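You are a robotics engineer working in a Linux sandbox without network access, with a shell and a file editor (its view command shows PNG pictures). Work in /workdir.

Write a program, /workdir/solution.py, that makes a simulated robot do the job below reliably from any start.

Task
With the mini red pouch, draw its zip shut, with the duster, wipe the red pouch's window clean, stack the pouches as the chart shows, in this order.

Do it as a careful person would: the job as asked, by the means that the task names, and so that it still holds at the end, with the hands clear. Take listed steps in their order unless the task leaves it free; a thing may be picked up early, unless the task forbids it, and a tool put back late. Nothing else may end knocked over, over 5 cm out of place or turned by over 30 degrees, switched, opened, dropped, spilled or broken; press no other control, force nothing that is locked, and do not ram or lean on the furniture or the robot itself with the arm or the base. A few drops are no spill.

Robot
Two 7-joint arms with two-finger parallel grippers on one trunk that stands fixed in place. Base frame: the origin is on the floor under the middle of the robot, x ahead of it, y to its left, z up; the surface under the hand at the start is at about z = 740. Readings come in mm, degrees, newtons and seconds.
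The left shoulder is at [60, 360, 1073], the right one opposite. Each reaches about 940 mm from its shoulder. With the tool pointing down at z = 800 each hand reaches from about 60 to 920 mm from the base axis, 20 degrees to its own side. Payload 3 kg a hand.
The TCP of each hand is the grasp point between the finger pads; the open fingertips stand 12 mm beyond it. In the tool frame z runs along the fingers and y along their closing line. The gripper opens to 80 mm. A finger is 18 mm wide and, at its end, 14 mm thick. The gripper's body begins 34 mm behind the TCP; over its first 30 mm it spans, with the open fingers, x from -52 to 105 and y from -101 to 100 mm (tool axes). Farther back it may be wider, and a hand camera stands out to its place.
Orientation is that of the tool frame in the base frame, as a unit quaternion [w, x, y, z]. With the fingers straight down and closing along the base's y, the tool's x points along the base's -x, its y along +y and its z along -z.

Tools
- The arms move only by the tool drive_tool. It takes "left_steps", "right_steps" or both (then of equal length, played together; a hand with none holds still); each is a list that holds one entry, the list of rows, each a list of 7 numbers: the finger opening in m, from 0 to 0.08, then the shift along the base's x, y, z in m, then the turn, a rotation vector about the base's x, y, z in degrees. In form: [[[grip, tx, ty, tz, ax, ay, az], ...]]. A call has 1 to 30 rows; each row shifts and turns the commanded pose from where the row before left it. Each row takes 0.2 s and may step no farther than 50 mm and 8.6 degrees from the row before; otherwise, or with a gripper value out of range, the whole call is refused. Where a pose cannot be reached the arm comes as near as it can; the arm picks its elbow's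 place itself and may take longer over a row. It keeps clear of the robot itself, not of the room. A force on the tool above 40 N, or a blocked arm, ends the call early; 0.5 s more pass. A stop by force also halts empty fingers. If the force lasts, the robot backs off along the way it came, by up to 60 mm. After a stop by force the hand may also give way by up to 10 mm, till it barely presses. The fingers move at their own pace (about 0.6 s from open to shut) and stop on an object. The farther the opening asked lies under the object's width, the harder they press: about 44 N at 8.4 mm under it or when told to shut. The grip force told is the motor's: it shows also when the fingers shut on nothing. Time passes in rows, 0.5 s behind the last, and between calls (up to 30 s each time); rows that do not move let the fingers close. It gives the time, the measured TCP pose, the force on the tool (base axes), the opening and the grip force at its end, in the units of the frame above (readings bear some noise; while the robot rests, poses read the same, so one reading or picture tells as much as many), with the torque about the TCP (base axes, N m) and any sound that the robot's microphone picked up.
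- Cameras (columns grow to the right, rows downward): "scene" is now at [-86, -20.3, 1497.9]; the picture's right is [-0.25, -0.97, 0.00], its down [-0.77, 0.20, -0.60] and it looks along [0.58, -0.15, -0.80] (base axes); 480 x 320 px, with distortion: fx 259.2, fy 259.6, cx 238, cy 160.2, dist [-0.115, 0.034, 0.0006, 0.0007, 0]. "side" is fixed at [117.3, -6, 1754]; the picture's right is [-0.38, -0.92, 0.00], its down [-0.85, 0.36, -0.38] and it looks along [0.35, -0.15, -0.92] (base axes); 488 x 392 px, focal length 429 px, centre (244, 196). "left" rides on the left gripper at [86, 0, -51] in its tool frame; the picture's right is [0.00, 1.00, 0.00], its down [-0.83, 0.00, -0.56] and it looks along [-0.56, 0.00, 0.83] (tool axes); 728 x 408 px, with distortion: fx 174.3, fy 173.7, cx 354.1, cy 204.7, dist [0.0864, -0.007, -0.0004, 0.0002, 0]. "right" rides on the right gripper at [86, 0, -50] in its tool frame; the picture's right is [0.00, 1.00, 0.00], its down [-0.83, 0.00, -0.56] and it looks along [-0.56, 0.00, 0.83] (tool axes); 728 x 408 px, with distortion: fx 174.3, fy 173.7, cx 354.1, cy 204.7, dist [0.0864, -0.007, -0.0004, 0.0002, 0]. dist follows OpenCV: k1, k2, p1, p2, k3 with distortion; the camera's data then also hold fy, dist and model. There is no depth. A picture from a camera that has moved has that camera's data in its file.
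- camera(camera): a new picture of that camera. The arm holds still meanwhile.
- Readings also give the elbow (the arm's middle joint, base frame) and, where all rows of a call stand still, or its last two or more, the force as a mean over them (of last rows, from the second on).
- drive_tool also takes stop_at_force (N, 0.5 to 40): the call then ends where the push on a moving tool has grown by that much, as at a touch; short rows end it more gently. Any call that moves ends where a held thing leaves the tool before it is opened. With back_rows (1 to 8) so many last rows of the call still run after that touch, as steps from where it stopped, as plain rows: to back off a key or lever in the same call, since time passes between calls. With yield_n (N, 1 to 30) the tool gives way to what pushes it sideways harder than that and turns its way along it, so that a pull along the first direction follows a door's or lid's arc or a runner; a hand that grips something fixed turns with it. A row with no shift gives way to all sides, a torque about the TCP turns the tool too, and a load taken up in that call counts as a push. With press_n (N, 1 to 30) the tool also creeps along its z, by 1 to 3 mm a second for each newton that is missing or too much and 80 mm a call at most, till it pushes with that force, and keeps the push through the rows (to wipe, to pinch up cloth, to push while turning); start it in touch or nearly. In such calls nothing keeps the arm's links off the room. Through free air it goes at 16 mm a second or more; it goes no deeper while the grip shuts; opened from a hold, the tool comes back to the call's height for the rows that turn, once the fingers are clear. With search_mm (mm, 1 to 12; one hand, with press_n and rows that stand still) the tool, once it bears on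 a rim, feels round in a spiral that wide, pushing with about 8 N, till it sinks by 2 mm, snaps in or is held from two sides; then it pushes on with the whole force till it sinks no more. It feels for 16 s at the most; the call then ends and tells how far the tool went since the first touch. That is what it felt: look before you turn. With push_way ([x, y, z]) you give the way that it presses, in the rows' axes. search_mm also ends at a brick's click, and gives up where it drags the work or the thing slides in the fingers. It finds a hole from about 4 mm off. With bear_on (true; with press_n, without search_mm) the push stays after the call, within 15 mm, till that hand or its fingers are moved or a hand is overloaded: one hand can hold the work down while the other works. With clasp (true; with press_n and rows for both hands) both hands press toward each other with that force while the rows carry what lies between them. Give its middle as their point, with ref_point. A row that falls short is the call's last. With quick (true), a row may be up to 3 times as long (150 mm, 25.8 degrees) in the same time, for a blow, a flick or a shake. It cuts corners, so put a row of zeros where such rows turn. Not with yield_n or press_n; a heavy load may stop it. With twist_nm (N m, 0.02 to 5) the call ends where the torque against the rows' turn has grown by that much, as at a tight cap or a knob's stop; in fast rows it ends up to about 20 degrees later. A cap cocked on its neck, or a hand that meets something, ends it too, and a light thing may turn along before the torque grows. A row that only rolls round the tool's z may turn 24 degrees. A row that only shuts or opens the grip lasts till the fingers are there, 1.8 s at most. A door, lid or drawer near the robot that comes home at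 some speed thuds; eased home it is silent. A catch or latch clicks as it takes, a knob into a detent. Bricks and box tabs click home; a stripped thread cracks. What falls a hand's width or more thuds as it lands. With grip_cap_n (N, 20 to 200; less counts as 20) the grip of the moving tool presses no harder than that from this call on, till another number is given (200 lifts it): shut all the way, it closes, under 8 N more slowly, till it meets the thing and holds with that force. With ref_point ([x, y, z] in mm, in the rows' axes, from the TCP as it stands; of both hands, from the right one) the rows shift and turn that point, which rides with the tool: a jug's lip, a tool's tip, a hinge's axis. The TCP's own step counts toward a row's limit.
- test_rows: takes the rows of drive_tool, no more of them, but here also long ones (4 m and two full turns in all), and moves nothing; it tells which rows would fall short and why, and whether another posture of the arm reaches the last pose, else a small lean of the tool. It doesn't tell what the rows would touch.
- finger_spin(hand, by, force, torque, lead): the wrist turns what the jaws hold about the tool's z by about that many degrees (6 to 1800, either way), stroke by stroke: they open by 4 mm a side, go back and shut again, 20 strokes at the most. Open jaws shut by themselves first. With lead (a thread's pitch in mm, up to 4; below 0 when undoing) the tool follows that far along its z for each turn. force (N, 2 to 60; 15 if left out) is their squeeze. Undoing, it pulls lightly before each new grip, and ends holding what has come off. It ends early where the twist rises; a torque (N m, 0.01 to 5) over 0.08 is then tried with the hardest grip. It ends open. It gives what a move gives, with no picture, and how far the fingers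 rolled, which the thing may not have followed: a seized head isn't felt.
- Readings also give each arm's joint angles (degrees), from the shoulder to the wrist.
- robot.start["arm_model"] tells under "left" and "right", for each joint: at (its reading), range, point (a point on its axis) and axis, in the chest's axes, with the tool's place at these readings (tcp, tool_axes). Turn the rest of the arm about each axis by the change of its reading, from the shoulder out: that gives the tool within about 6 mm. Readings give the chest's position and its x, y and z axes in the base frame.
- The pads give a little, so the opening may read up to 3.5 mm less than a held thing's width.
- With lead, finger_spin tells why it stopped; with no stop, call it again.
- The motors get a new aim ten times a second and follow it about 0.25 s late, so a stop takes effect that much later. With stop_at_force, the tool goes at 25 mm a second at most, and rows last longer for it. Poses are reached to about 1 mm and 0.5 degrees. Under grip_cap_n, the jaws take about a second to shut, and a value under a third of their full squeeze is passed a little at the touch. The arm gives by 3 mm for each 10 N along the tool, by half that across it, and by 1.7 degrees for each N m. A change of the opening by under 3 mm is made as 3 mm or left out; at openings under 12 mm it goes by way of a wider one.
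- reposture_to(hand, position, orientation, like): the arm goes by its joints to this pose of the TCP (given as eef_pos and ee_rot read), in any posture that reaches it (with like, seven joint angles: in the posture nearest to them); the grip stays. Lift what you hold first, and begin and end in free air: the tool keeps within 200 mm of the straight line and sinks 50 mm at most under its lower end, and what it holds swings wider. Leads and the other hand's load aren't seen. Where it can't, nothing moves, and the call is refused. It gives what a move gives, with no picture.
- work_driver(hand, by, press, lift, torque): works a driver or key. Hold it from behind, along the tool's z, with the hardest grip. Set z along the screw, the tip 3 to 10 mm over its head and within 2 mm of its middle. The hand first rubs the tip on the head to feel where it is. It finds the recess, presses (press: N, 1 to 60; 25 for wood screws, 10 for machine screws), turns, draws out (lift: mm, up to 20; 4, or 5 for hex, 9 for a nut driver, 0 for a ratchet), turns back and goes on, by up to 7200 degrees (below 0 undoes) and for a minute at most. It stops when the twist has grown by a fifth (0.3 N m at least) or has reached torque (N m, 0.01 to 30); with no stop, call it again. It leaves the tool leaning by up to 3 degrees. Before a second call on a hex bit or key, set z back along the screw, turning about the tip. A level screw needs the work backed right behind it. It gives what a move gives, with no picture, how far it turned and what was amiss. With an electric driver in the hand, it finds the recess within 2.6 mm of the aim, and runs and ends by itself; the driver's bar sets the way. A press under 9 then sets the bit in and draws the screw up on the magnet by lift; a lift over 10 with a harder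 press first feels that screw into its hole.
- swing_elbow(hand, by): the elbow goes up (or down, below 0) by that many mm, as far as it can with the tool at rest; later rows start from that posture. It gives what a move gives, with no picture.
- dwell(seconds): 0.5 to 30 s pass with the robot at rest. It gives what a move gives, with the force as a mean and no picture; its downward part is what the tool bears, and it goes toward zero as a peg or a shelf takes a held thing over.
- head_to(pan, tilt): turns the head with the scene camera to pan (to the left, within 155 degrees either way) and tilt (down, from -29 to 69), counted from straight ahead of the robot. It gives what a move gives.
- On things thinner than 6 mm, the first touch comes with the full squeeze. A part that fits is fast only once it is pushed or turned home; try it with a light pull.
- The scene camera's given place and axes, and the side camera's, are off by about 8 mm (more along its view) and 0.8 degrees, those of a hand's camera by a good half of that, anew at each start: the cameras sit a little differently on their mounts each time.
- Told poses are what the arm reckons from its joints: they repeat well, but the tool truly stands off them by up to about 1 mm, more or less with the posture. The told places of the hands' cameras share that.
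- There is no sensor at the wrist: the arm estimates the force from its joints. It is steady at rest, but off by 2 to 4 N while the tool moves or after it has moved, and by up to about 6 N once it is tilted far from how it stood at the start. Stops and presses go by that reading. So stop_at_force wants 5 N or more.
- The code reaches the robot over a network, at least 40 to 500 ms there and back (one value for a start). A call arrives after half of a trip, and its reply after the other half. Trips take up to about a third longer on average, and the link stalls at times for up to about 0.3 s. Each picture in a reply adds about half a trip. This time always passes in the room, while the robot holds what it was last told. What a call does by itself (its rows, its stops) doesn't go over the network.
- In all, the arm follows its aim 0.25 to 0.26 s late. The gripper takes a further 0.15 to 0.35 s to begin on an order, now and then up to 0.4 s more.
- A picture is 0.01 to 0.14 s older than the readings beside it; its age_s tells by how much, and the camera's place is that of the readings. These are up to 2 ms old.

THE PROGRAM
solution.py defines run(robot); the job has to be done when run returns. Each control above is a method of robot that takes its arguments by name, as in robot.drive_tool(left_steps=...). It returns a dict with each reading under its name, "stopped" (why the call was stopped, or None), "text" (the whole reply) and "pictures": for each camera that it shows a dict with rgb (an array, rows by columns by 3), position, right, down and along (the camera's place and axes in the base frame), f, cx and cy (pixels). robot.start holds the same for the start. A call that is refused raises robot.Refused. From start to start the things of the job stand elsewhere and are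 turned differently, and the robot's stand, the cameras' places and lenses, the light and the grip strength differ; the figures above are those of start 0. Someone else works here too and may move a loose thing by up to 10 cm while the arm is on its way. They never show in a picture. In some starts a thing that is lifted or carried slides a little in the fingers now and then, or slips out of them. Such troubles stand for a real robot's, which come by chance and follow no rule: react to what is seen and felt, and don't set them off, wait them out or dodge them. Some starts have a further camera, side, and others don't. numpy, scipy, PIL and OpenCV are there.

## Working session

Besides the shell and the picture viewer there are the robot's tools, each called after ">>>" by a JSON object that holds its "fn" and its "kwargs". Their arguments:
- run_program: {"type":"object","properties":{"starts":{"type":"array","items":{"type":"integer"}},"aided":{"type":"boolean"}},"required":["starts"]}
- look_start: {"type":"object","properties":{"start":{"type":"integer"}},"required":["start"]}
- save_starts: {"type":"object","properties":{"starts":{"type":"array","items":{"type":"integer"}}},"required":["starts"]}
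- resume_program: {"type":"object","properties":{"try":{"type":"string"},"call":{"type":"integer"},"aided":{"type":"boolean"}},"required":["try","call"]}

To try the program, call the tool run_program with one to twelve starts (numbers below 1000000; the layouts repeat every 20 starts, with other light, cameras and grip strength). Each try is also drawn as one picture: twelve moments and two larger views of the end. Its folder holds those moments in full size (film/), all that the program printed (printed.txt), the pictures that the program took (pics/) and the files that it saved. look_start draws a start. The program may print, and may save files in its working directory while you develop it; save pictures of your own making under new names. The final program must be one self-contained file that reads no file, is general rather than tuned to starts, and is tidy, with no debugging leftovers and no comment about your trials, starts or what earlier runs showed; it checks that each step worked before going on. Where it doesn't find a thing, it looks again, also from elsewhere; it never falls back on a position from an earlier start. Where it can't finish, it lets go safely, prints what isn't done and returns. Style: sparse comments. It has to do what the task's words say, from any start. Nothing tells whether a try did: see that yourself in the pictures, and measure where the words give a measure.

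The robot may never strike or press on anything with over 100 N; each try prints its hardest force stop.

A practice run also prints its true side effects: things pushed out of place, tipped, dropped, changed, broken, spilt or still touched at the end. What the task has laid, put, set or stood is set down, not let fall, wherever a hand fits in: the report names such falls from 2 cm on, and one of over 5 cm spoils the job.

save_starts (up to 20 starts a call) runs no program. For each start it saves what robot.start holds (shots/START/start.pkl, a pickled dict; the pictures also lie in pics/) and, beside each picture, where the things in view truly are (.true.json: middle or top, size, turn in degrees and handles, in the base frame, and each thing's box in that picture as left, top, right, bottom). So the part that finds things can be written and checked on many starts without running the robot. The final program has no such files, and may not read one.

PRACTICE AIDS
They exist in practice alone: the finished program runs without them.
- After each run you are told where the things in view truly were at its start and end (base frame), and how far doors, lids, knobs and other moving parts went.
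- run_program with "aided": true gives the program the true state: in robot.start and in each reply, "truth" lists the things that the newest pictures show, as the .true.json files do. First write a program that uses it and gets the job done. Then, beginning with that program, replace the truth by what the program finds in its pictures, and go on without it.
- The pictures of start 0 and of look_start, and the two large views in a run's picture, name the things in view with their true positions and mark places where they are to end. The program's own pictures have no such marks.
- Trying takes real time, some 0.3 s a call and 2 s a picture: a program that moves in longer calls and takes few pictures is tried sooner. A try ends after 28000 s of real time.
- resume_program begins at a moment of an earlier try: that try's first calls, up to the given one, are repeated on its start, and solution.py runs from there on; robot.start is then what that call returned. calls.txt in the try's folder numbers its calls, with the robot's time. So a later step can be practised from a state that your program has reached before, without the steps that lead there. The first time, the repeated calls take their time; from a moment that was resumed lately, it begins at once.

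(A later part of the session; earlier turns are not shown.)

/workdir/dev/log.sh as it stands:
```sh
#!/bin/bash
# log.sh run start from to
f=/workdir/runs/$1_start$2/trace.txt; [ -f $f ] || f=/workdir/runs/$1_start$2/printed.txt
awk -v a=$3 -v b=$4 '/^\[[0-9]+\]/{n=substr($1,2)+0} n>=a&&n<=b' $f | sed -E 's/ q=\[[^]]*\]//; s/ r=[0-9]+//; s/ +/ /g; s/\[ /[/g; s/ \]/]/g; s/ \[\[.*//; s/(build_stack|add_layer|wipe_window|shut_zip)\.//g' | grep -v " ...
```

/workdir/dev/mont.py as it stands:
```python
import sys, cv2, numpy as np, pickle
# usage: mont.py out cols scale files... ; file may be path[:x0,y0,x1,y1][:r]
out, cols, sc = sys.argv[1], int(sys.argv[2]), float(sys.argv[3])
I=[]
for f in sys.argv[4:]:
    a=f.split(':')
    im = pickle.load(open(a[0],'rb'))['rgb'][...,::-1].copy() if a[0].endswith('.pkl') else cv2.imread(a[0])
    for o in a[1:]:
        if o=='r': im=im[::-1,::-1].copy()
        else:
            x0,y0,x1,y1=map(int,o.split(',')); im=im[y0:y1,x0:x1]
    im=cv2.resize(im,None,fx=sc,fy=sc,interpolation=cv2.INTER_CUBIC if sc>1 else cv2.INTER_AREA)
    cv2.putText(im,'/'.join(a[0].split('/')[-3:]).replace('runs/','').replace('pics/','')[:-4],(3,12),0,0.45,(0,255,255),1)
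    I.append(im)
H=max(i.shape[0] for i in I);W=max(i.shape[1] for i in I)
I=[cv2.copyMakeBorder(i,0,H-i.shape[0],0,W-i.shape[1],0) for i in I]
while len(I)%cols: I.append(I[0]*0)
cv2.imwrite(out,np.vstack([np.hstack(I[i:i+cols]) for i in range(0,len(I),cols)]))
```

>>> {"fn": "run_program", "kwargs": {"starts": [0,1,2,3,6,7,8,9,11,12], "aided": true}}

```text
start 0: the program ran to its end; ended at 473 s after 240 calls; force stops 0; side effects: none; picture: runs/017_start0/film.png
truly, at the start (base frame, mm): mini red pouch middle [367.0, -142.0, 768.0]; duster middle [370.0, -370.0, 751.0], its own corners [[419.0, -422.0, 750.0], [420.0, -317.0, 750.0], [321.0, -318.0, 750.0], [320.0, -422.0, 750.0]], 100% lying open; packing card middle [525.0, -394.0, 804.0], turned 0.0 degrees; packing card middle [525.0, -430.0, 804.0], turned 0.0 degrees; packing card middle [525.0, -466.0, 804.0], turned 0.0 degrees; packing card middle [525.0, -502.0, 804.0], turned 0.0 degrees; mini blue pouch middle [380.0, 128.0, 761.0]; mini blue pouch middle [545.0, 153.0, 761.0]; mini blue pouch middle [545.0, -34.0, 761.0]; white stacking plate middle [540.0, -245.0, 753.0], turned -90.0 degrees; pouch batch board middle [455.0, -140.0, 755.0], turned -90.0 degrees
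truly, at the end (base frame, mm): mini red pouch middle [518.0, -265.0, 855.0]; duster middle [379.0, -362.0, 756.0], its own corners [[425.0, -402.0, 750.0], [420.0, -316.0, 750.0], [361.0, -327.0, 761.0], [358.0, -390.0, 754.0]], 69% lying open; packing card middle [526.0, -266.0, 834.0], turned 91.0 degrees; packing card middle [525.0, -268.0, 808.0], turned 91.0 degrees; packing card middle [521.0, -271.0, 783.0], turned 93.0 degrees; packing card middle [518.0, -269.0, 758.0], turned 90.0 degrees; mini blue pouch middle [526.0, -270.0, 796.0]; mini blue pouch middle [525.0, -270.0, 821.0]; mini blue pouch middle [533.0, -272.0, 771.0]; white stacking plate middle [520.0, -268.0, 753.0], turned -90.0 degrees; door lever middle [722.0, 512.0, 1021.0], turned to -0.0 degrees (shut 0.0, open 40.0); door middle [722.0, 800.0, 999.0], turned to 0.0 degrees (shut 0.0, open 100.0)
truly, parts that move: door turns from 0 (shut) to 100 (open) degrees: 0 at the start, 0 to 0 on the way, 0 at the end; door lever turns from 0 (shut) to 40 (open) degrees: -0 at the start, -0 to -0 on the way, -0 at the end
@52 shut_zip: the slider is not at its end
@135 LAYER card [-3.1 -2.2  0. ] 0.5
@148 LAYER blue [ 1.5 -1.9  0. ] 0.2
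@162 LAYER card [-5.  -1.1  0. ] 0.5
@175 LAYER blue [-1.1 -1.5  0. ] -0.5
@189 LAYER card [2.  0.7 0. ] 1.2
@202 LAYER blue [-1.5 -1.1  0. ] -0.5
@216 LAYER card [5.  2.2 0. ] 1.0
@220 add_layer: the pouch is not between the fingers
@237 LAYER red [-4.6 -1.1  0. ] 0.8

start 1: the program ran to its end; ended at 422 s after 234 calls; force stops 0; side effects: none; picture: runs/017_start1/film.png
truly, at the start (base frame, mm): mini red pouch middle [417.0, -92.0, 768.0]; duster middle [420.0, -320.0, 751.0], its own corners [[469.0, -372.0, 750.0], [470.0, -267.0, 750.0], [371.0, -268.0, 750.0], [370.0, -372.0, 750.0]], 100% lying open; packing card middle [575.0, -344.0, 804.0], turned 0.0 degrees; packing card middle [575.0, -380.0, 804.0], turned 0.0 degrees; packing card middle [575.0, -416.0, 804.0], turned 0.0 degrees; packing card middle [575.0, -452.0, 804.0], turned 0.0 degrees; mini blue pouch middle [430.0, 178.0, 761.0]; mini blue pouch middle [595.0, 203.0, 761.0]; mini blue pouch middle [595.0, 16.0, 761.0]; white stacking plate middle [646.0, -189.0, 753.0], turned 94.0 degrees; pouch batch board middle [505.0, -90.0, 755.0], turned -90.0 degrees
truly, at the end (base frame, mm): mini red pouch middle [428.0, -43.0, 768.0]; duster middle [419.0, -324.0, 758.0], its own corners [[442.0, -360.0, 750.0], [451.0, -341.0, 750.0], [406.0, -292.0, 761.0], [370.0, -348.0, 750.0]], 46% lying open; packing card middle [575.0, -345.0, 804.0], turned 0.0 degrees; packing card middle [630.0, -190.0, 784.0], turned 95.0 degrees; packing card middle [645.0, -189.0, 758.0], turned 94.0 degrees; packing card middle [575.0, -453.0, 804.0], turned 0.0 degrees; mini blue pouch middle [430.0, 178.0, 761.0]; mini blue pouch middle [595.0, 203.0, 761.0]; mini blue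 pouch middle [650.0, -191.0, 771.0]; white stacking plate middle [646.0, -189.0, 753.0], turned 94.0 degrees; door lever middle [772.0, 562.0, 1021.0], turned to -0.0 degrees (shut 0.0, open 40.0); door middle [772.0, 850.0, 999.0], turned to 0.0 degrees (shut 0.0, open 100.0)
truly, parts that move: door lever turns from 0 (shut) to 40 (open) degrees: -0 at the start, -0 to -0 on the way, -0 at the end; door turns from 0 (shut) to 100 (open) degrees: 0 at the start, 0 to 0 on the way, 0 at the end
@29 shut_zip: the pull is not between the fingers
@68 shut_zip: the slider is not at its end
@121 wipe_window: the arm fell 40 mm short
@147 wipe_window: the arm fell 37 mm short
@179 LAYER card [-7.5 -1.3  0. ] 0.2
@188 LAYER again card [-1.5  0.5  0. ] 0.0
@204 LAYER blue [ 0.2 -1.6  0. ] -1.5
@219 LAYER card [-15.    0.2   0. ] 1.8
@220 add_layer: reposture_to was refused: it found no way there; nothing moved
@224 add_layer: reposture_to was refused: it found no way there; nothing moved
@228 add_layer: reposture_to was refused: it found no way there; nothing moved
@231 END reposture_to was refused: it found no way there; nothing moved

start 2: the program ran to its end; ended at 552 s after 285 calls; force stops 0; side effects: none; picture: runs/017_start2/film.png
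truly, at the start (base frame, mm): mini red pouch middle [517.0, -142.0, 768.0]; duster middle [520.0, -370.0, 751.0], its own corners [[569.0, -422.0, 750.0], [570.0, -317.0, 750.0], [471.0, -318.0, 750.0], [470.0, -422.0, 750.0]], 100% lying open; packing card middle [675.0, -393.0, 804.0], turned 0.0 degrees; packing card middle [675.0, -429.0, 804.0], turned 0.0 degrees; packing card middle [675.0, -465.0, 804.0], turned 0.0 degrees; packing card middle [675.0, -501.0, 804.0], turned 0.0 degrees; mini blue pouch middle [530.0, 128.0, 761.0]; mini blue pouch middle [695.0, 153.0, 761.0]; mini blue pouch middle [695.0, -34.0, 761.0]; white stacking plate middle [690.0, -245.0, 753.0], turned -90.0 degrees; pouch batch board middle [605.0, -140.0, 755.0], turned -90.0 degrees
truly, at the end (base frame, mm): mini red pouch middle [687.0, -235.0, 854.0]; duster middle [522.0, -377.0, 758.0], its own corners [[558.0, -391.0, 750.0], [574.0, -337.0, 750.0], [478.0, -348.0, 759.0], [483.0, -397.0, 753.0]], 67% lying open; packing card middle [701.0, -229.0, 834.0], turned 91.0 degrees; packing card middle [702.0, -247.0, 808.0], turned 89.0 degrees; packing card middle [691.0, -246.0, 758.0], turned 90.0 degrees; packing card middle [687.0, -249.0, 783.0], turned 91.0 degrees; mini blue pouch middle [700.0, -248.0, 821.0]; mini blue pouch middle [696.0, -249.0, 796.0]; mini blue pouch middle [699.0, -249.0, 771.0]; white stacking plate middle [691.0, -245.0, 753.0], turned -90.0 degrees
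truly, parts that move: door lever turns from 0 (shut) to 40 (open) degrees: -0 at the start, -0 to -0 on the way, -0 at the end
@29 shut_zip: the pull is not between the fingers
@68 shut_zip: the slider is not at its end
@158 LAYER card [-13.4   0.    0. ] 0.5
@167 LAYER again card [-0.8 -0.4  0. ] 0.0
@181 LAYER blue [ 0.8 -1.5  0. ] -0.2
@195 LAYER card [-5.  -1.9  0. ] 0.5
@221 LAYER blue [-1.1  0.   0. ] -0.5
@235 LAYER card [ 4.3 -2.6  0. ] -0.2
@247 LAYER blue [-1.9 -1.1  0. ] -0.5
@261 LAYER card [ 0.8 19.6  0. ] 1.8
@265 add_layer: the pouch is not between the fingers
@282 LAYER red [-5.  -1.4  0. ] -0.5

start 3: the program ran to its end; ended at 561 s after 252 calls; force stops 1, the hardest at 40 N; side effects: none; picture: runs/017_start3/film.png
truly, at the start (base frame, mm): mini red pouch middle [417.0, -192.0, 768.0]; duster middle [420.0, -420.0, 751.0], its own corners [[469.0, -472.0, 750.0], [470.0, -367.0, 750.0], [371.0, -368.0, 750.0], [370.0, -472.0, 750.0]], 100% lying open; packing card middle [575.0, -444.0, 804.0], turned 0.0 degrees; packing card middle [575.0, -480.0, 804.0], turned 0.0 degrees; packing card middle [575.0, -516.0, 804.0], turned 0.0 degrees; packing card middle [575.0, -552.0, 804.0], turned 0.0 degrees; mini blue pouch middle [430.0, 78.0, 761.0]; mini blue pouch middle [595.0, 103.0, 761.0]; mini blue pouch middle [595.0, -84.0, 761.0]; white stacking plate middle [602.0, -316.0, 753.0], turned -164.0 degrees; pouch batch board middle [505.0, -190.0, 755.0], turned -90.0 degrees
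truly, at the end (base frame, mm): mini red pouch middle [478.0, -177.0, 767.0]; duster middle [420.0, -413.0, 756.0], its own corners [[468.0, -452.0, 751.0], [457.0, -383.0, 750.0], [390.0, -366.0, 759.0], [408.0, -438.0, 750.0]], 70% lying open; packing card middle [626.0, -353.0, 833.0], turned 8.0 degrees; packing card middle [601.0, -317.0, 783.0], turned 26.0 degrees; packing card middle [601.0, -322.0, 758.0], turned 20.0 degrees; packing card middle [595.0, -322.0, 809.0], turned 26.0 degrees; mini blue pouch middle [598.0, -310.0, 823.0]; mini blue pouch middle [606.0, -352.0, 795.0]; mini blue pouch middle [605.0, -338.0, 771.0]; white stacking plate middle [602.0, -316.0, 753.0], turned -164.0 degrees; door lever middle [772.0, 462.0, 1021.0], turned to -0.0 degrees (shut 0.0, open 40.0); door middle [772.0, 750.0, 999.0], turned to 0.0 degrees (shut 0.0, open 100.0)
truly, parts that move: door lever turns from 0 (shut) to 40 (open) degrees: -0 at the start, -0 to -0 on the way, -0 at the end; door turns from 0 (shut) to 100 (open) degrees: 0 at the start, 0 to 0 on the way, 0 at the end
@52 shut_zip: the slider is not at its end
@66 shut_zip: the pull is not between the fingers
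@142 LAYER card [-1.3 -1.6  0. ] 0.2
@156 LAYER blue [ 2.7 -1.6  0. ] -0.8
@170 LAYER card [-11.8   4.6   0. ] -0.2
@184 LAYER blue [-0.5 -4.3  0. ] -3.0
@198 LAYER card [-28.8   4.1   0. ] -3.8
@210 LAYER blue [-2.7 -2.5  0. ] -2.0
@226 LAYER card [51.5 14.7  0. ] -4.8
@230 add_layer: the pouch is not between the fingers
@239 add_layer: the pouch is not between the fingers
@248 add_layer: the pouch is not between the fingers
@252 END the pouch is not between the fingers

start 6: the program ran to its end; ended at 468 s after 243 calls; force stops 0; side effects: none; picture: runs/017_start6/film.png
truly, at the start (base frame, mm): mini red pouch middle [467.0, -42.0, 768.0]; duster middle [470.0, -270.0, 751.0], its own corners [[519.0, -322.0, 750.0], [520.0, -217.0, 750.0], [421.0, -218.0, 750.0], [420.0, -322.0, 750.0]], 100% lying open; packing card middle [625.0, -293.0, 804.0], turned 0.0 degrees; packing card middle [625.0, -329.0, 804.0], turned 0.0 degrees; packing card middle [625.0, -365.0, 804.0], turned 0.0 degrees; packing card middle [625.0, -401.0, 804.0], turned 0.0 degrees; mini blue pouch middle [480.0, 228.0, 761.0]; mini blue pouch middle [645.0, 253.0, 761.0]; mini blue pouch middle [645.0, 66.0, 761.0]; white stacking plate middle [668.0, -141.0, 753.0], turned -102.0 degrees; pouch batch board middle [555.0, -40.0, 755.0], turned -90.0 degrees
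truly, at the end (base frame, mm): mini red pouch middle [658.0, -140.0, 854.0]; duster middle [475.0, -269.0, 757.0], its own corners [[530.0, -293.0, 750.0], [514.0, -256.0, 751.0], [422.0, -244.0, 750.0], [448.0, -267.0, 752.0]], 51% lying open; packing card middle [659.0, -138.0, 835.0], turned 76.0 degrees; packing card middle [662.0, -138.0, 782.0], turned 78.0 degrees; packing card middle [668.0, -140.0, 758.0], turned 78.0 degrees; packing card middle [677.0, -141.0, 810.0], turned 74.0 degrees; mini blue pouch middle [671.0, -142.0, 823.0]; mini blue pouch middle [674.0, -148.0, 797.0]; mini blue pouch middle [677.0, -144.0, 770.0]; white stacking plate middle [668.0, -141.0, 753.0], turned -102.0 degrees
truly, parts that move: door lever turns from 0 (shut) to 40 (open) degrees: -0 at the start, -0 to -0 on the way, -0 at the end
@75 wipe_window: the arm fell 39 mm short
@101 wipe_window: the arm fell 30 mm short
@132 LAYER card [-0.7 -0.2  0. ] -0.2
@146 LAYER blue [ 1.6 -1.6  0. ] -0.8
@160 LAYER card [-10.1   0.9   0. ] -0.5
@188 LAYER blue [-0.2 -2.4  0. ] -2.8
@202 LAYER card [5.5 3.3 0. ] -2.2
@214 LAYER blue [-3.3  0.3  0. ] -0.5
@228 LAYER card [-8.   0.5  0. ] -1.8
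@240 LAYER red [-7.2  0.6  0. ] -0.8

start 7: the program ran to its end; ended at 540 s after 263 calls; force stops 0; side effects: none; picture: runs/017_start7/film.png
truly, at the start (base frame, mm): mini red pouch middle [467.0, -142.0, 768.0]; duster middle [470.0, -370.0, 751.0], its own corners [[519.0, -422.0, 750.0], [520.0, -317.0, 750.0], [421.0, -318.0, 750.0], [420.0, -422.0, 750.0]], 100% lying open; packing card middle [625.0, -393.0, 804.0], turned 0.0 degrees; packing card middle [625.0, -429.0, 804.0], turned 0.0 degrees; packing card middle [625.0, -465.0, 804.0], turned 0.0 degrees; packing card middle [625.0, -501.0, 804.0], turned 0.0 degrees; mini blue pouch middle [480.0, 128.0, 761.0]; mini blue pouch middle [645.0, 153.0, 761.0]; mini blue pouch middle [645.0, -34.0, 761.0]; white stacking plate middle [628.0, -239.0, 753.0], turned -80.0 degrees; pouch batch board middle [555.0, -140.0, 755.0], turned -90.0 degrees
truly, at the end (base frame, mm): mini red pouch middle [627.0, -250.0, 854.0]; duster middle [473.0, -356.0, 756.0], its own corners [[517.0, -399.0, 750.0], [514.0, -352.0, 750.0], [464.0, -318.0, 772.0], [441.0, -377.0, 750.0]], 66% lying open; packing card middle [636.0, -263.0, 833.0], turned 97.0 degrees; packing card middle [635.0, -241.0, 808.0], turned 97.0 degrees; packing card middle [627.0, -240.0, 758.0], turned 101.0 degrees; packing card middle [633.0, -239.0, 782.0], turned 110.0 degrees; mini blue pouch middle [634.0, -243.0, 821.0]; mini blue pouch middle [631.0, -245.0, 795.0]; mini blue pouch middle [656.0, -239.0, 770.0]; white stacking plate middle [628.0, -239.0, 753.0], turned -80.0 degrees; door lever middle [822.0, 512.0, 1021.0], turned to -0.0 degrees (shut 0.0, open 40.0)
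truly, parts that move: door lever turns from 0 (shut) to 40 (open) degrees: -0 at the start, -0 to -0 on the way, -0 at the end
@29 shut_zip: the pull is not between the fingers
@68 shut_zip: the slider is not at its end
@158 LAYER card [-4.4 -0.4  0. ] 1.2
@171 LAYER blue [ 1.7 -1.1  0. ] -0.8
@185 LAYER card [-12.4   2.4   0. ] -2.0
@199 LAYER blue [-2.1 -4.   0. ] -4.2
@213 LAYER card [ 5.5 -2.3  0. ] -0.2
@225 LAYER blue [-2.  -0.9  0. ] 0.0
@239 LAYER card [  3.5 -23.2   0. ] -2.5
@243 add_layer: the pouch is not between the fingers
@260 LAYER red [-4.9 -1.6  0. ] -0.8

start 8: the program ran to its end; ended at 466 s after 253 calls; force stops 0; side effects: none; picture: runs/017_start8/film.png
truly, at the start (base frame, mm): mini red pouch middle [367.0, -92.0, 768.0]; duster middle [370.0, -320.0, 751.0], its own corners [[419.0, -372.0, 750.0], [420.0, -267.0, 750.0], [321.0, -268.0, 750.0], [320.0, -372.0, 750.0]], 100% lying open; packing card middle [525.0, -344.0, 804.0], turned 0.0 degrees; packing card middle [525.0, -380.0, 804.0], turned 0.0 degrees; packing card middle [525.0, -416.0, 804.0], turned 0.0 degrees; packing card middle [525.0, -452.0, 804.0], turned 0.0 degrees; mini blue pouch middle [380.0, 178.0, 761.0]; mini blue pouch middle [545.0, 203.0, 761.0]; mini blue pouch middle [545.0, 16.0, 761.0]; white stacking plate middle [556.0, -199.0, 753.0], turned 45.0 degrees; pouch batch board middle [455.0, -90.0, 755.0], turned -90.0 degrees
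truly, at the end (base frame, mm): mini red pouch middle [434.0, -73.0, 767.0]; duster middle [376.0, -327.0, 755.0], its own corners [[415.0, -377.0, 756.0], [424.0, -281.0, 750.0], [333.0, -300.0, 750.0], [351.0, -346.0, 750.0]], 75% lying open; packing card middle [539.0, -201.0, 835.0], turned 44.0 degrees; packing card middle [555.0, -189.0, 809.0], turned 42.0 degrees; packing card middle [556.0, -197.0, 758.0], turned 45.0 degrees; packing card middle [555.0, -194.0, 783.0], turned 42.0 degrees; mini blue pouch middle [556.0, -199.0, 822.0]; mini blue pouch middle [559.0, -204.0, 797.0]; mini blue pouch middle [558.0, -210.0, 771.0]; white stacking plate middle [556.0, -199.0, 753.0], turned 45.0 degrees; door lever middle [722.0, 562.0, 1021.0], turned to -0.0 degrees (shut 0.0, open 40.0); door middle [722.0, 850.0, 999.0], turned to 0.0 degrees (shut 0.0, open 100.0)
truly, parts that move: door lever turns from 0 (shut) to 40 (open) degrees: -0 at the start, -0 to -0 on the way, -0 at the end; door turns from 0 (shut) to 100 (open) degrees: 0 at the start, 0 to 0 on the way, 0 at the end
@130 LAYER card [-62.5  -0.4   0. ] 0.2
@139 LAYER again card [-2.1  1.6  0. ] -0.5
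@153 LAYER blue [ 2.5 -3.   0. ] -0.2
@167 LAYER card [-6.  -0.1  0. ] -2.2
@181 LAYER blue [ 1.7 -1.6  0. ] -2.5
@195 LAYER card [-9.4  5.1  0. ] -2.5
@207 LAYER blue [-1.8 -1.4  0. ] -1.8
@227 LAYER card [ -7.5 -18.4   0. ] 0.2
@231 add_layer: the pouch is not between the fingers
@240 add_layer: the pouch is not between the fingers
@249 add_layer: the pouch is not between the fingers
@253 END the pouch is not between the fingers

start 9: the program ran to its end; ended at 301 s after 155 calls; force stops 0; side effects: none; picture: runs/017_start9/film.png
truly, at the start (base frame, mm): mini red pouch middle [567.0, -42.0, 768.0]; duster middle [570.0, -270.0, 751.0], its own corners [[619.0, -322.0, 750.0], [620.0, -217.0, 750.0], [521.0, -218.0, 750.0], [520.0, -322.0, 750.0]], 100% lying open; packing card middle [725.0, -293.0, 804.0], turned 0.0 degrees; packing card middle [725.0, -329.0, 804.0], turned 0.0 degrees; packing card middle [725.0, -365.0, 804.0], turned 0.0 degrees; packing card middle [725.0, -401.0, 804.0], turned 0.0 degrees; mini blue pouch middle [580.0, 228.0, 761.0]; mini blue pouch middle [745.0, 253.0, 761.0]; mini blue pouch middle [745.0, 66.0, 761.0]; white stacking plate middle [740.0, -145.0, 753.0], turned -90.0 degrees; pouch batch board middle [655.0, -40.0, 755.0], turned -90.0 degrees
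truly, at the end (base frame, mm): mini red pouch middle [580.0, 14.0, 767.0]; duster middle [571.0, -261.0, 758.0], its own corners [[625.0, -270.0, 750.0], [592.0, -248.0, 750.0], [535.0, -261.0, 750.0], [534.0, -285.0, 750.0]], 46% lying open; packing card middle [725.0, -295.0, 804.0], turned 0.0 degrees; packing card middle [725.0, -331.0, 804.0], turned 0.0 degrees; packing card middle [737.0, -144.0, 758.0], turned 89.0 degrees; packing card middle [725.0, -403.0, 804.0], turned 0.0 degrees; mini blue pouch middle [580.0, 228.0, 761.0]; mini blue pouch middle [745.0, 254.0, 761.0]; mini blue pouch middle [745.0, 67.0, 761.0]; white stacking plate middle [740.0, -145.0, 753.0], turned -90.0 degrees
truly, parts that move: door lever turns from 0 (shut) to 40 (open) degrees: -0 at the start, -0 to -0 on the way, -0 at the end
@140 LAYER card [-2.8  1.1  0. ] -0.5
@141 add_layer: reposture_to was refused: it found no way there; nothing moved
@145 add_layer: reposture_to was refused: it found no way there; nothing moved
@149 add_layer: reposture_to was refused: it found no way there; nothing moved
@152 END reposture_to was refused: it found no way there; nothing moved

start 11: the program ran to its end; ended at 352 s after 193 calls; force stops 0; side effects: none; picture: runs/017_start11/film.png
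truly, at the start (base frame, mm): mini red pouch middle [517.0, -192.0, 768.0]; duster middle [520.0, -420.0, 751.0], its own corners [[569.0, -472.0, 750.0], [570.0, -367.0, 750.0], [471.0, -368.0, 750.0], [470.0, -472.0, 750.0]], 100% lying open; packing card middle [675.0, -443.0, 804.0], turned 0.0 degrees; packing card middle [675.0, -479.0, 804.0], turned 0.0 degrees; packing card middle [675.0, -515.0, 804.0], turned 0.0 degrees; packing card middle [675.0, -551.0, 804.0], turned 0.0 degrees; mini blue pouch middle [530.0, 78.0, 761.0]; mini blue pouch middle [695.0, 103.0, 761.0]; mini blue pouch middle [695.0, -84.0, 761.0]; white stacking plate middle [690.0, -295.0, 753.0], turned -90.0 degrees; pouch batch board middle [605.0, -190.0, 755.0], turned -90.0 degrees
truly, at the end (base frame, mm): mini red pouch middle [532.0, -135.0, 767.0]; duster middle [528.0, -420.0, 757.0], its own corners [[574.0, -459.0, 750.0], [572.0, -376.0, 750.0], [492.0, -405.0, 750.0], [490.0, -463.0, 750.0]], 69% lying open; packing card middle [675.0, -445.0, 804.0], turned 0.0 degrees; packing card middle [683.0, -295.0, 784.0], turned 86.0 degrees; packing card middle [692.0, -295.0, 758.0], turned 89.0 degrees; packing card middle [675.0, -553.0, 804.0], turned 0.0 degrees; mini blue pouch middle [530.0, 78.0, 761.0]; mini blue pouch middle [695.0, 103.0, 761.0]; mini blue pouch middle [696.0, -301.0, 771.0]; white stacking plate middle [691.0, -295.0, 753.0], turned -90.0 degrees
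truly, parts that move: door lever turns from 0 (shut) to 40 (open) degrees: -0 at the start, -0 to -0 on the way, -0 at the end
@140 LAYER card [-29.5   0.8   0. ] 0.0
@149 LAYER again card [ 1.9 -0.4  0. ] -0.8
@164 LAYER blue [ 0.8 -0.7  0. ] -0.8
@178 LAYER card [-7.8  0.7  0. ] -3.2
@179 add_layer: reposture_to was refused: it found no way there; nothing moved
@183 add_layer: reposture_to was refused: it found no way there; nothing moved
@187 add_layer: reposture_to was refused: it found no way there; nothing moved
@190 END reposture_to was refused: it found no way there; nothing moved

start 12: the program ran to its end; ended at 513 s after 272 calls; force stops 0; side effects: none; picture: runs/017_start12/film.png
truly, at the start (base frame, mm): mini red pouch middle [467.0, -142.0, 768.0]; duster middle [470.0, -370.0, 751.0], its own corners [[519.0, -422.0, 750.0], [520.0, -317.0, 750.0], [421.0, -318.0, 750.0], [420.0, -422.0, 750.0]], 100% lying open; packing card middle [625.0, -393.0, 804.0], turned 0.0 degrees; packing card middle [625.0, -429.0, 804.0], turned 0.0 degrees; packing card middle [625.0, -465.0, 804.0], turned 0.0 degrees; packing card middle [625.0, -501.0, 804.0], turned 0.0 degrees; mini blue pouch middle [480.0, 128.0, 761.0]; mini blue pouch middle [645.0, 153.0, 761.0]; mini blue pouch middle [645.0, -34.0, 761.0]; white stacking plate middle [680.0, -268.0, 753.0], turned 93.0 degrees; pouch batch board middle [555.0, -140.0, 755.0], turned -90.0 degrees
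truly, at the end (base frame, mm): mini red pouch middle [489.0, -77.0, 768.0]; duster middle [482.0, -373.0, 758.0], its own corners [[529.0, -394.0, 750.0], [530.0, -350.0, 756.0], [458.0, -322.0, 755.0], [457.0, -409.0, 750.0]], 62% lying open; packing card middle [625.0, -395.0, 804.0], turned 0.0 degrees; packing card middle [655.0, -270.0, 759.0], turned 92.0 degrees; packing card middle [740.0, -254.0, 758.0], turned 91.0 degrees; packing card middle [641.0, -269.0, 761.0], turned 91.0 degrees; mini blue pouch middle [480.0, 128.0, 761.0]; mini blue pouch middle [645.0, 153.0, 761.0]; mini blue pouch middle [645.0, -34.0, 761.0]; white stacking plate middle [680.0, -268.0, 753.0], turned 93.0 degrees; door lever middle [822.0, 512.0, 1021.0], turned to -0.0 degrees (shut 0.0, open 40.0)
truly, parts that move: door lever turns from 0 (shut) to 40 (open) degrees: -0 at the start, -0 to -0 on the way, -0 at the end
@29 shut_zip: the pull is not between the fingers
@121 wipe_window: the pouch slides about under the duster
@182 wipe_window: the pouch slides about under the duster
@203 add_layer: stopped (right hand): the held thing left the tool; the commanded pose is now the measured one
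@237 add_layer: the card thing was not found
@269 add_layer: the card thing was not found
@272 END the card thing was not found
```

```bash
cd /workdir; for s in 0 1 2 3 6 7 8 9 11 12; do echo "== $s"; dev/log.sh 017 $s 22 70 | sed -E 's/T mini red pouch/T/' | grep -E "find_pull|draw_zip r.*g=[1-9][0-9]\.|shut_zip:" | sed -E 's/t=[0-9.]+ draw_zip r //; s/([0-9]\.[0-9][0-9])[0-9]+/\1/' | awk '/find_pull/{n=0} n<2||/shut_zip/{print} {n++}'; done; L=""; for s in 0 1 2 6 7 12; do for f in $(ls runs/017_start$s/*draw_zip.pkl | head -2); do L="$L $f:260,210,450,350"; done; done; python dev/mont.py tmp/m1.png 4 2 $L
```

```text
== 0
 >> find_pull ((-39.5), ([-65.9, -69.2, -16.3]), 0.62)
[28] [317.4 -221.9 774.9] a=[25 -8 0] e=0.5 F=[0.2 0.6 1.4] o=1.2 g=43.7
 >> find_pull ((55.5), ([62.5, -46.3, -33.6]), 0.49)
shut_zip: the slider is not at its end
 >> find_pull ((66.5), ([73.5, -62.4, -29.6]), 0.40)
== 1
 >> find_pull ((-40.0), ([-66.1, -67.8, -17.1]), 0.72)
[28] [365.3 -171.9 774.4] a=[23 -2 0] e=0.7 F=[-0.3 -2. 0.8] o=0.0 g=17.7
shut_zip: the pull is not between the fingers
 >> find_pull ((-42.0), ([-47.4, -87. , -37.9]), 0.79)
[44] [374.6 -173.9 763.7] a=[60 -1 0] e=0.4 F=[0.8 -0.1 0.1] o=1.5 g=24.1
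 >> find_pull ((13.0), ([39.9, -77.1, -13.9]), 0.60)
shut_zip: the slider is not at its end
== 2
 >> find_pull ((-39.0), ([-65.4, -69.3, -17.1]), 0.74)
[28] [466.2 -221.8 774.4] a=[25 0 0] e=0.5 F=[0.4 -1.9 0.3] o=0.3 g=32.5
shut_zip: the pull is not between the fingers
 >> find_pull ((-39.5), ([-52.2, -81.1, -38.3]), 0.81)
[44] [473.4 -224.5 763.2] a=[50 0 0] e=0.5 F=[0.2 -1.5 1.3] o=1.4 g=32.8
 >> find_pull ((14.0), ([40.9, -75.7, -14.7]), 0.59)
shut_zip: the slider is not at its end
== 3
 >> find_pull ((-39.5), ([-65.6, -68.6, -18.8]), 0.73)
[28] [365.9 -270.9 772.8] a=[24 -8 0] e=0.4 F=[-0.1 0.3 -0.5] o=1.6 g=27.9
 >> find_pull ((53.5), ([61.9, -46.5, -31.7]), 0.52)
shut_zip: the slider is not at its end
 >> find_pull ((-21.0), ([-47.6, -73.6, -13.]), 0.49)
[65] [387.3 -285.6 777.3] a=[48 -6 0] e=0.9 F=[-0.2 -0.7 0.2] o=0.0 g=20.8
shut_zip: the pull is not between the fingers
== 6
 >> find_pull ((-38.5), ([-64.7, -68.7, -18.]), 0.72)
[35] [415.2 -121.5 773.1] a=[24 0 0] e=0.3 F=[-0.9 0. 0.8] o=1.4 g=33.8
 >> find_pull ((56.5), ([63.9, -45.4, -32.9]), 0.50)
== 7
 >> find_pull ((-38.0), ([-64.6, -70.1, -16.3]), 0.70)
[28] [416.7 -221.4 775.3] a=[26 0 0] e=0.4 F=[-0.3 0.6 -0.1] o=0.0 g=31.1
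shut_zip: the pull is not between the fingers
 >> find_pull ((-43.0), ([-36.9, -90.5, -34.8]), 0.79)
[44] [419.7 -220.5 764.2] a=[73 0 0] e=0.5 F=[-0.2 0.3 0.4] o=1.4 g=39.4
 >> find_pull ((54.5), ([64.2, -45.7, -30.3]), 0.60)
shut_zip: the slider is not at its end
== 8
 >> find_pull ((-38.5), ([-64.8, -69.3, -18.]), 0.69)
[28] [316.1 -171.1 773.1] a=[26 -8 0] e=0.5 F=[-1.6 -0.1 1.8] o=1.0 g=24.9
 >> find_pull ((59.5), ([61.5, -34.6, -7.4]), 0.39)
== 9
 >> find_pull ((-38.0), ([-64.3, -69.4, -18.]), 0.66)
[28] [516.1 -120.4 773.9] a=[26 0 0] e=0.6 F=[0.2 0.5 1.5] o=1.1 g=34.8
 >> find_pull ((56.5), ([64.8, -44.2, -31.]), 0.44)
== 11
 >> find_pull ((-38.5), ([-64.7, -68.7, -18.]), 0.74)
[28] [465.7 -272.2 773.6] a=[25 0 0] e=0.9 F=[0.5 0.8 0.9] o=1.4 g=24.8
 >> find_pull ((69.0), ([62.3, -62.7, -36.9]), 0.44)
== 12
 >> find_pull ((-37.5), ([-64. , -70.1, -17.1]), 0.63)
[28] [416.9 -221.3 773.9] a=[26 0 0] e=0.4 F=[-1.1 -0.8 1.8] o=0.0 g=28.3
shut_zip: the pull is not between the fingers
 >> find_pull ((-43.5), ([-28.7, -83.7, -35.3]), 0.82)
[44] [429.9 -229.6 763.2] a=[87 0 0] e=0.3 F=[-1.2 -1.2 0.8] o=1.5 g=36.1
 >> find_pull ((59.0), ([65. , -39.1, -28.2]), 0.63)
```

View /workdir/tmp/m1.png

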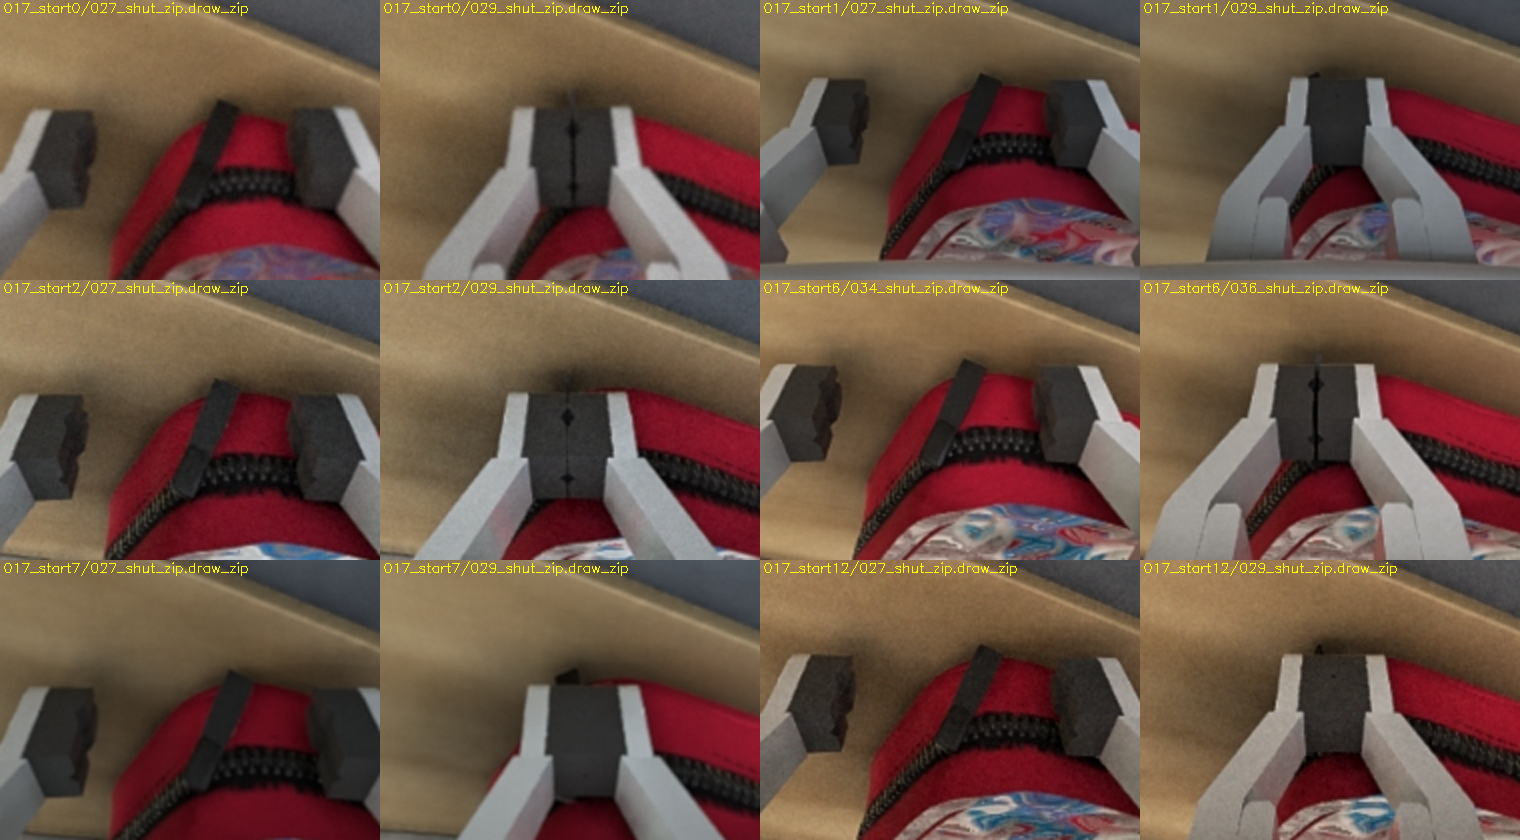

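```bash
cd /workdir && wc -l src/* && cat src/p1_base.py
```

```text
  122 src/p1_base.py
  238 src/p2_find.py
  196 src/p3_arm.py
  402 src/p4_job.py
  958 total
"""Zip the red pouch shut, wipe its window, and stack cards and pouches on the plate."""
import itertools
from collections import namedtuple

import cv2
import numpy as np
from scipy import ndimage
from scipy.spatial.transform import Rotation

X, Y, Z = np.eye(3)
DOWN = np.diag([-1.0, 1.0, -1.0])
TIP = 12.0


# ---------------------------------------------------------------- geometry

def vec(*values):
    return np.array(values, float)


def norm(v):
    return float(np.linalg.norm(v))


def turn(axis, degrees):
    return Rotation.from_rotvec(np.radians(degrees) * axis).as_matrix()


def rotvec(rot):
    return Rotation.from_matrix(rot).as_rotvec(degrees=True)


def heading(degrees):
    a = np.radians(degrees)
    return np.stack([np.cos(a), np.sin(a), np.zeros_like(a)], -1)


def wrap(angle, about=0.0, period=180.0):
    return about + (angle - about + period / 2) % period - period / 2


def at_height(point, z):
    return vec(point[0], point[1], z)


def tool(yaw, pitch=0.0, roll=0.0):
    """Fingers down; pitch leans the hand to its camera's side, roll along its closing line."""
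    return turn(Z, yaw) @ turn(Y, -pitch) @ turn(X, -roll) @ DOWN


def search(score, start, spans, steps, rounds=4):
    """Coarse-to-fine grid search; score takes one candidate per row."""
    best, steps = np.array(start, float), np.array(steps, float)
    counts = np.ceil(np.array(spans) / steps).astype(int)
    for _ in range(rounds):
        grid = best + np.array(list(itertools.product(*(range(-n, n + 1) for n in counts)))) * steps
        values = np.concatenate([score(grid[i:i + 1000]) for i in range(0, len(grid), 1000)])
        best, steps, counts = grid[values.argmax()], steps / 2, np.minimum(2 * counts, 2)
    return best, float(values.max())


# ---------------------------------------------------------------- pictures

class View:
    def __init__(self, picture, eye, axes):
        self.rgb = np.asarray(picture['rgb'], np.float32)
        self.log = np.log(cv2.GaussianBlur(self.rgb, (0, 0), 0.7) + 8)
        self.eye, self.axes = eye, axes
        self.focal = vec(picture['f'], picture.get('fy', picture['f']))
        self.centre = vec(picture['cx'], picture['cy'])
        self.dist = picture.get('dist', [0.0] * 5)
        self.free = np.ones(self.rgb.shape[:2], np.float32)

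    def project(self, points):
        local = (points - self.eye) @ self.axes.T
        depth = np.maximum(local[..., 2], 1e-3)
        x, y = local[..., 0] / depth, local[..., 1] / depth
        k1, k2, p1, p2, k3 = self.dist
        x, y = np.clip(x, -9, 9), np.clip(y, -9, 9)
        r = np.minimum(x * x + y * y, 7)
        u = x * k + 2 * p1 * x * y + p2 * (r + 2 * x * x)
        v = y * k + 2 * p2 * x * y + p1 * (r + 2 * y * y)
        return np.stack([u, v], -1) * self.focal + self.centre

    @staticmethod
    def sample(image, pixels):
        return cv2.remap(image, pixels.astype(np.float32), None, cv2.INTER_LINEAR)

    def across(self, image, points, way, gap):
        """The image on both sides of a line through the points, and where both sides show."""
        pixels = self.project(points)
        along = self.project(points + way) - pixels
        side = along[..., ::-1] * (gap, -gap) / (np.linalg.norm(along, axis=-1, keepdims=True) + 1e-9)
        seen = self.sample(self.free, pixels + side) * self.sample(self.free, pixels - side) > 0.99
        return self.sample(image, pixels + side), self.sample(image, pixels - side), seen


def polyline(corners, spacing):
    points, ways = [], []
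    for a, b in zip(corners, corners[1:]):
        n = max(2, round(norm(b - a) / spacing))
        points += [a + (b - a) * (i + 0.5) / n for i in range(n)]
        ways += [(b - a) / norm(b - a)] * n
    return np.array(points), np.array(ways)


PAD = [(8.7, 0, 12), (8.7, 9.5, 12), (9.5, 9.5, -3), (-9.5, 9.5, -3), (-9.5, 0, -3), (-9.0, 0, 9)]


def fit_mount(view, opening):
    """How far the camera sits off its told place, from the outline of the black pads (tool axes)."""
    pad = np.array(PAD) + Y * opening / 2
    points, ways = map(np.vstack, zip(polyline(pad, 2), polyline(pad[::-1] * (1, -1, 1), 2)))
    grey = view.log.max(axis=2)

    def score(shifts, gap):
        outside, inside, seen = view.across(grey, points - shifts[:, None], ways, gap)
        return (np.tanh(outside - inside) * seen).mean(axis=1)

    shift, quality = search(lambda s: score(s, 3.0), (0, 0, 0), (12, 12, 12), (2, 1.5, 1.5), 2)
    return search(lambda s: score(s, 0.7), shift, (2, 2, 2), (0.5, 0.5, 0.5), 3)[0], quality
```

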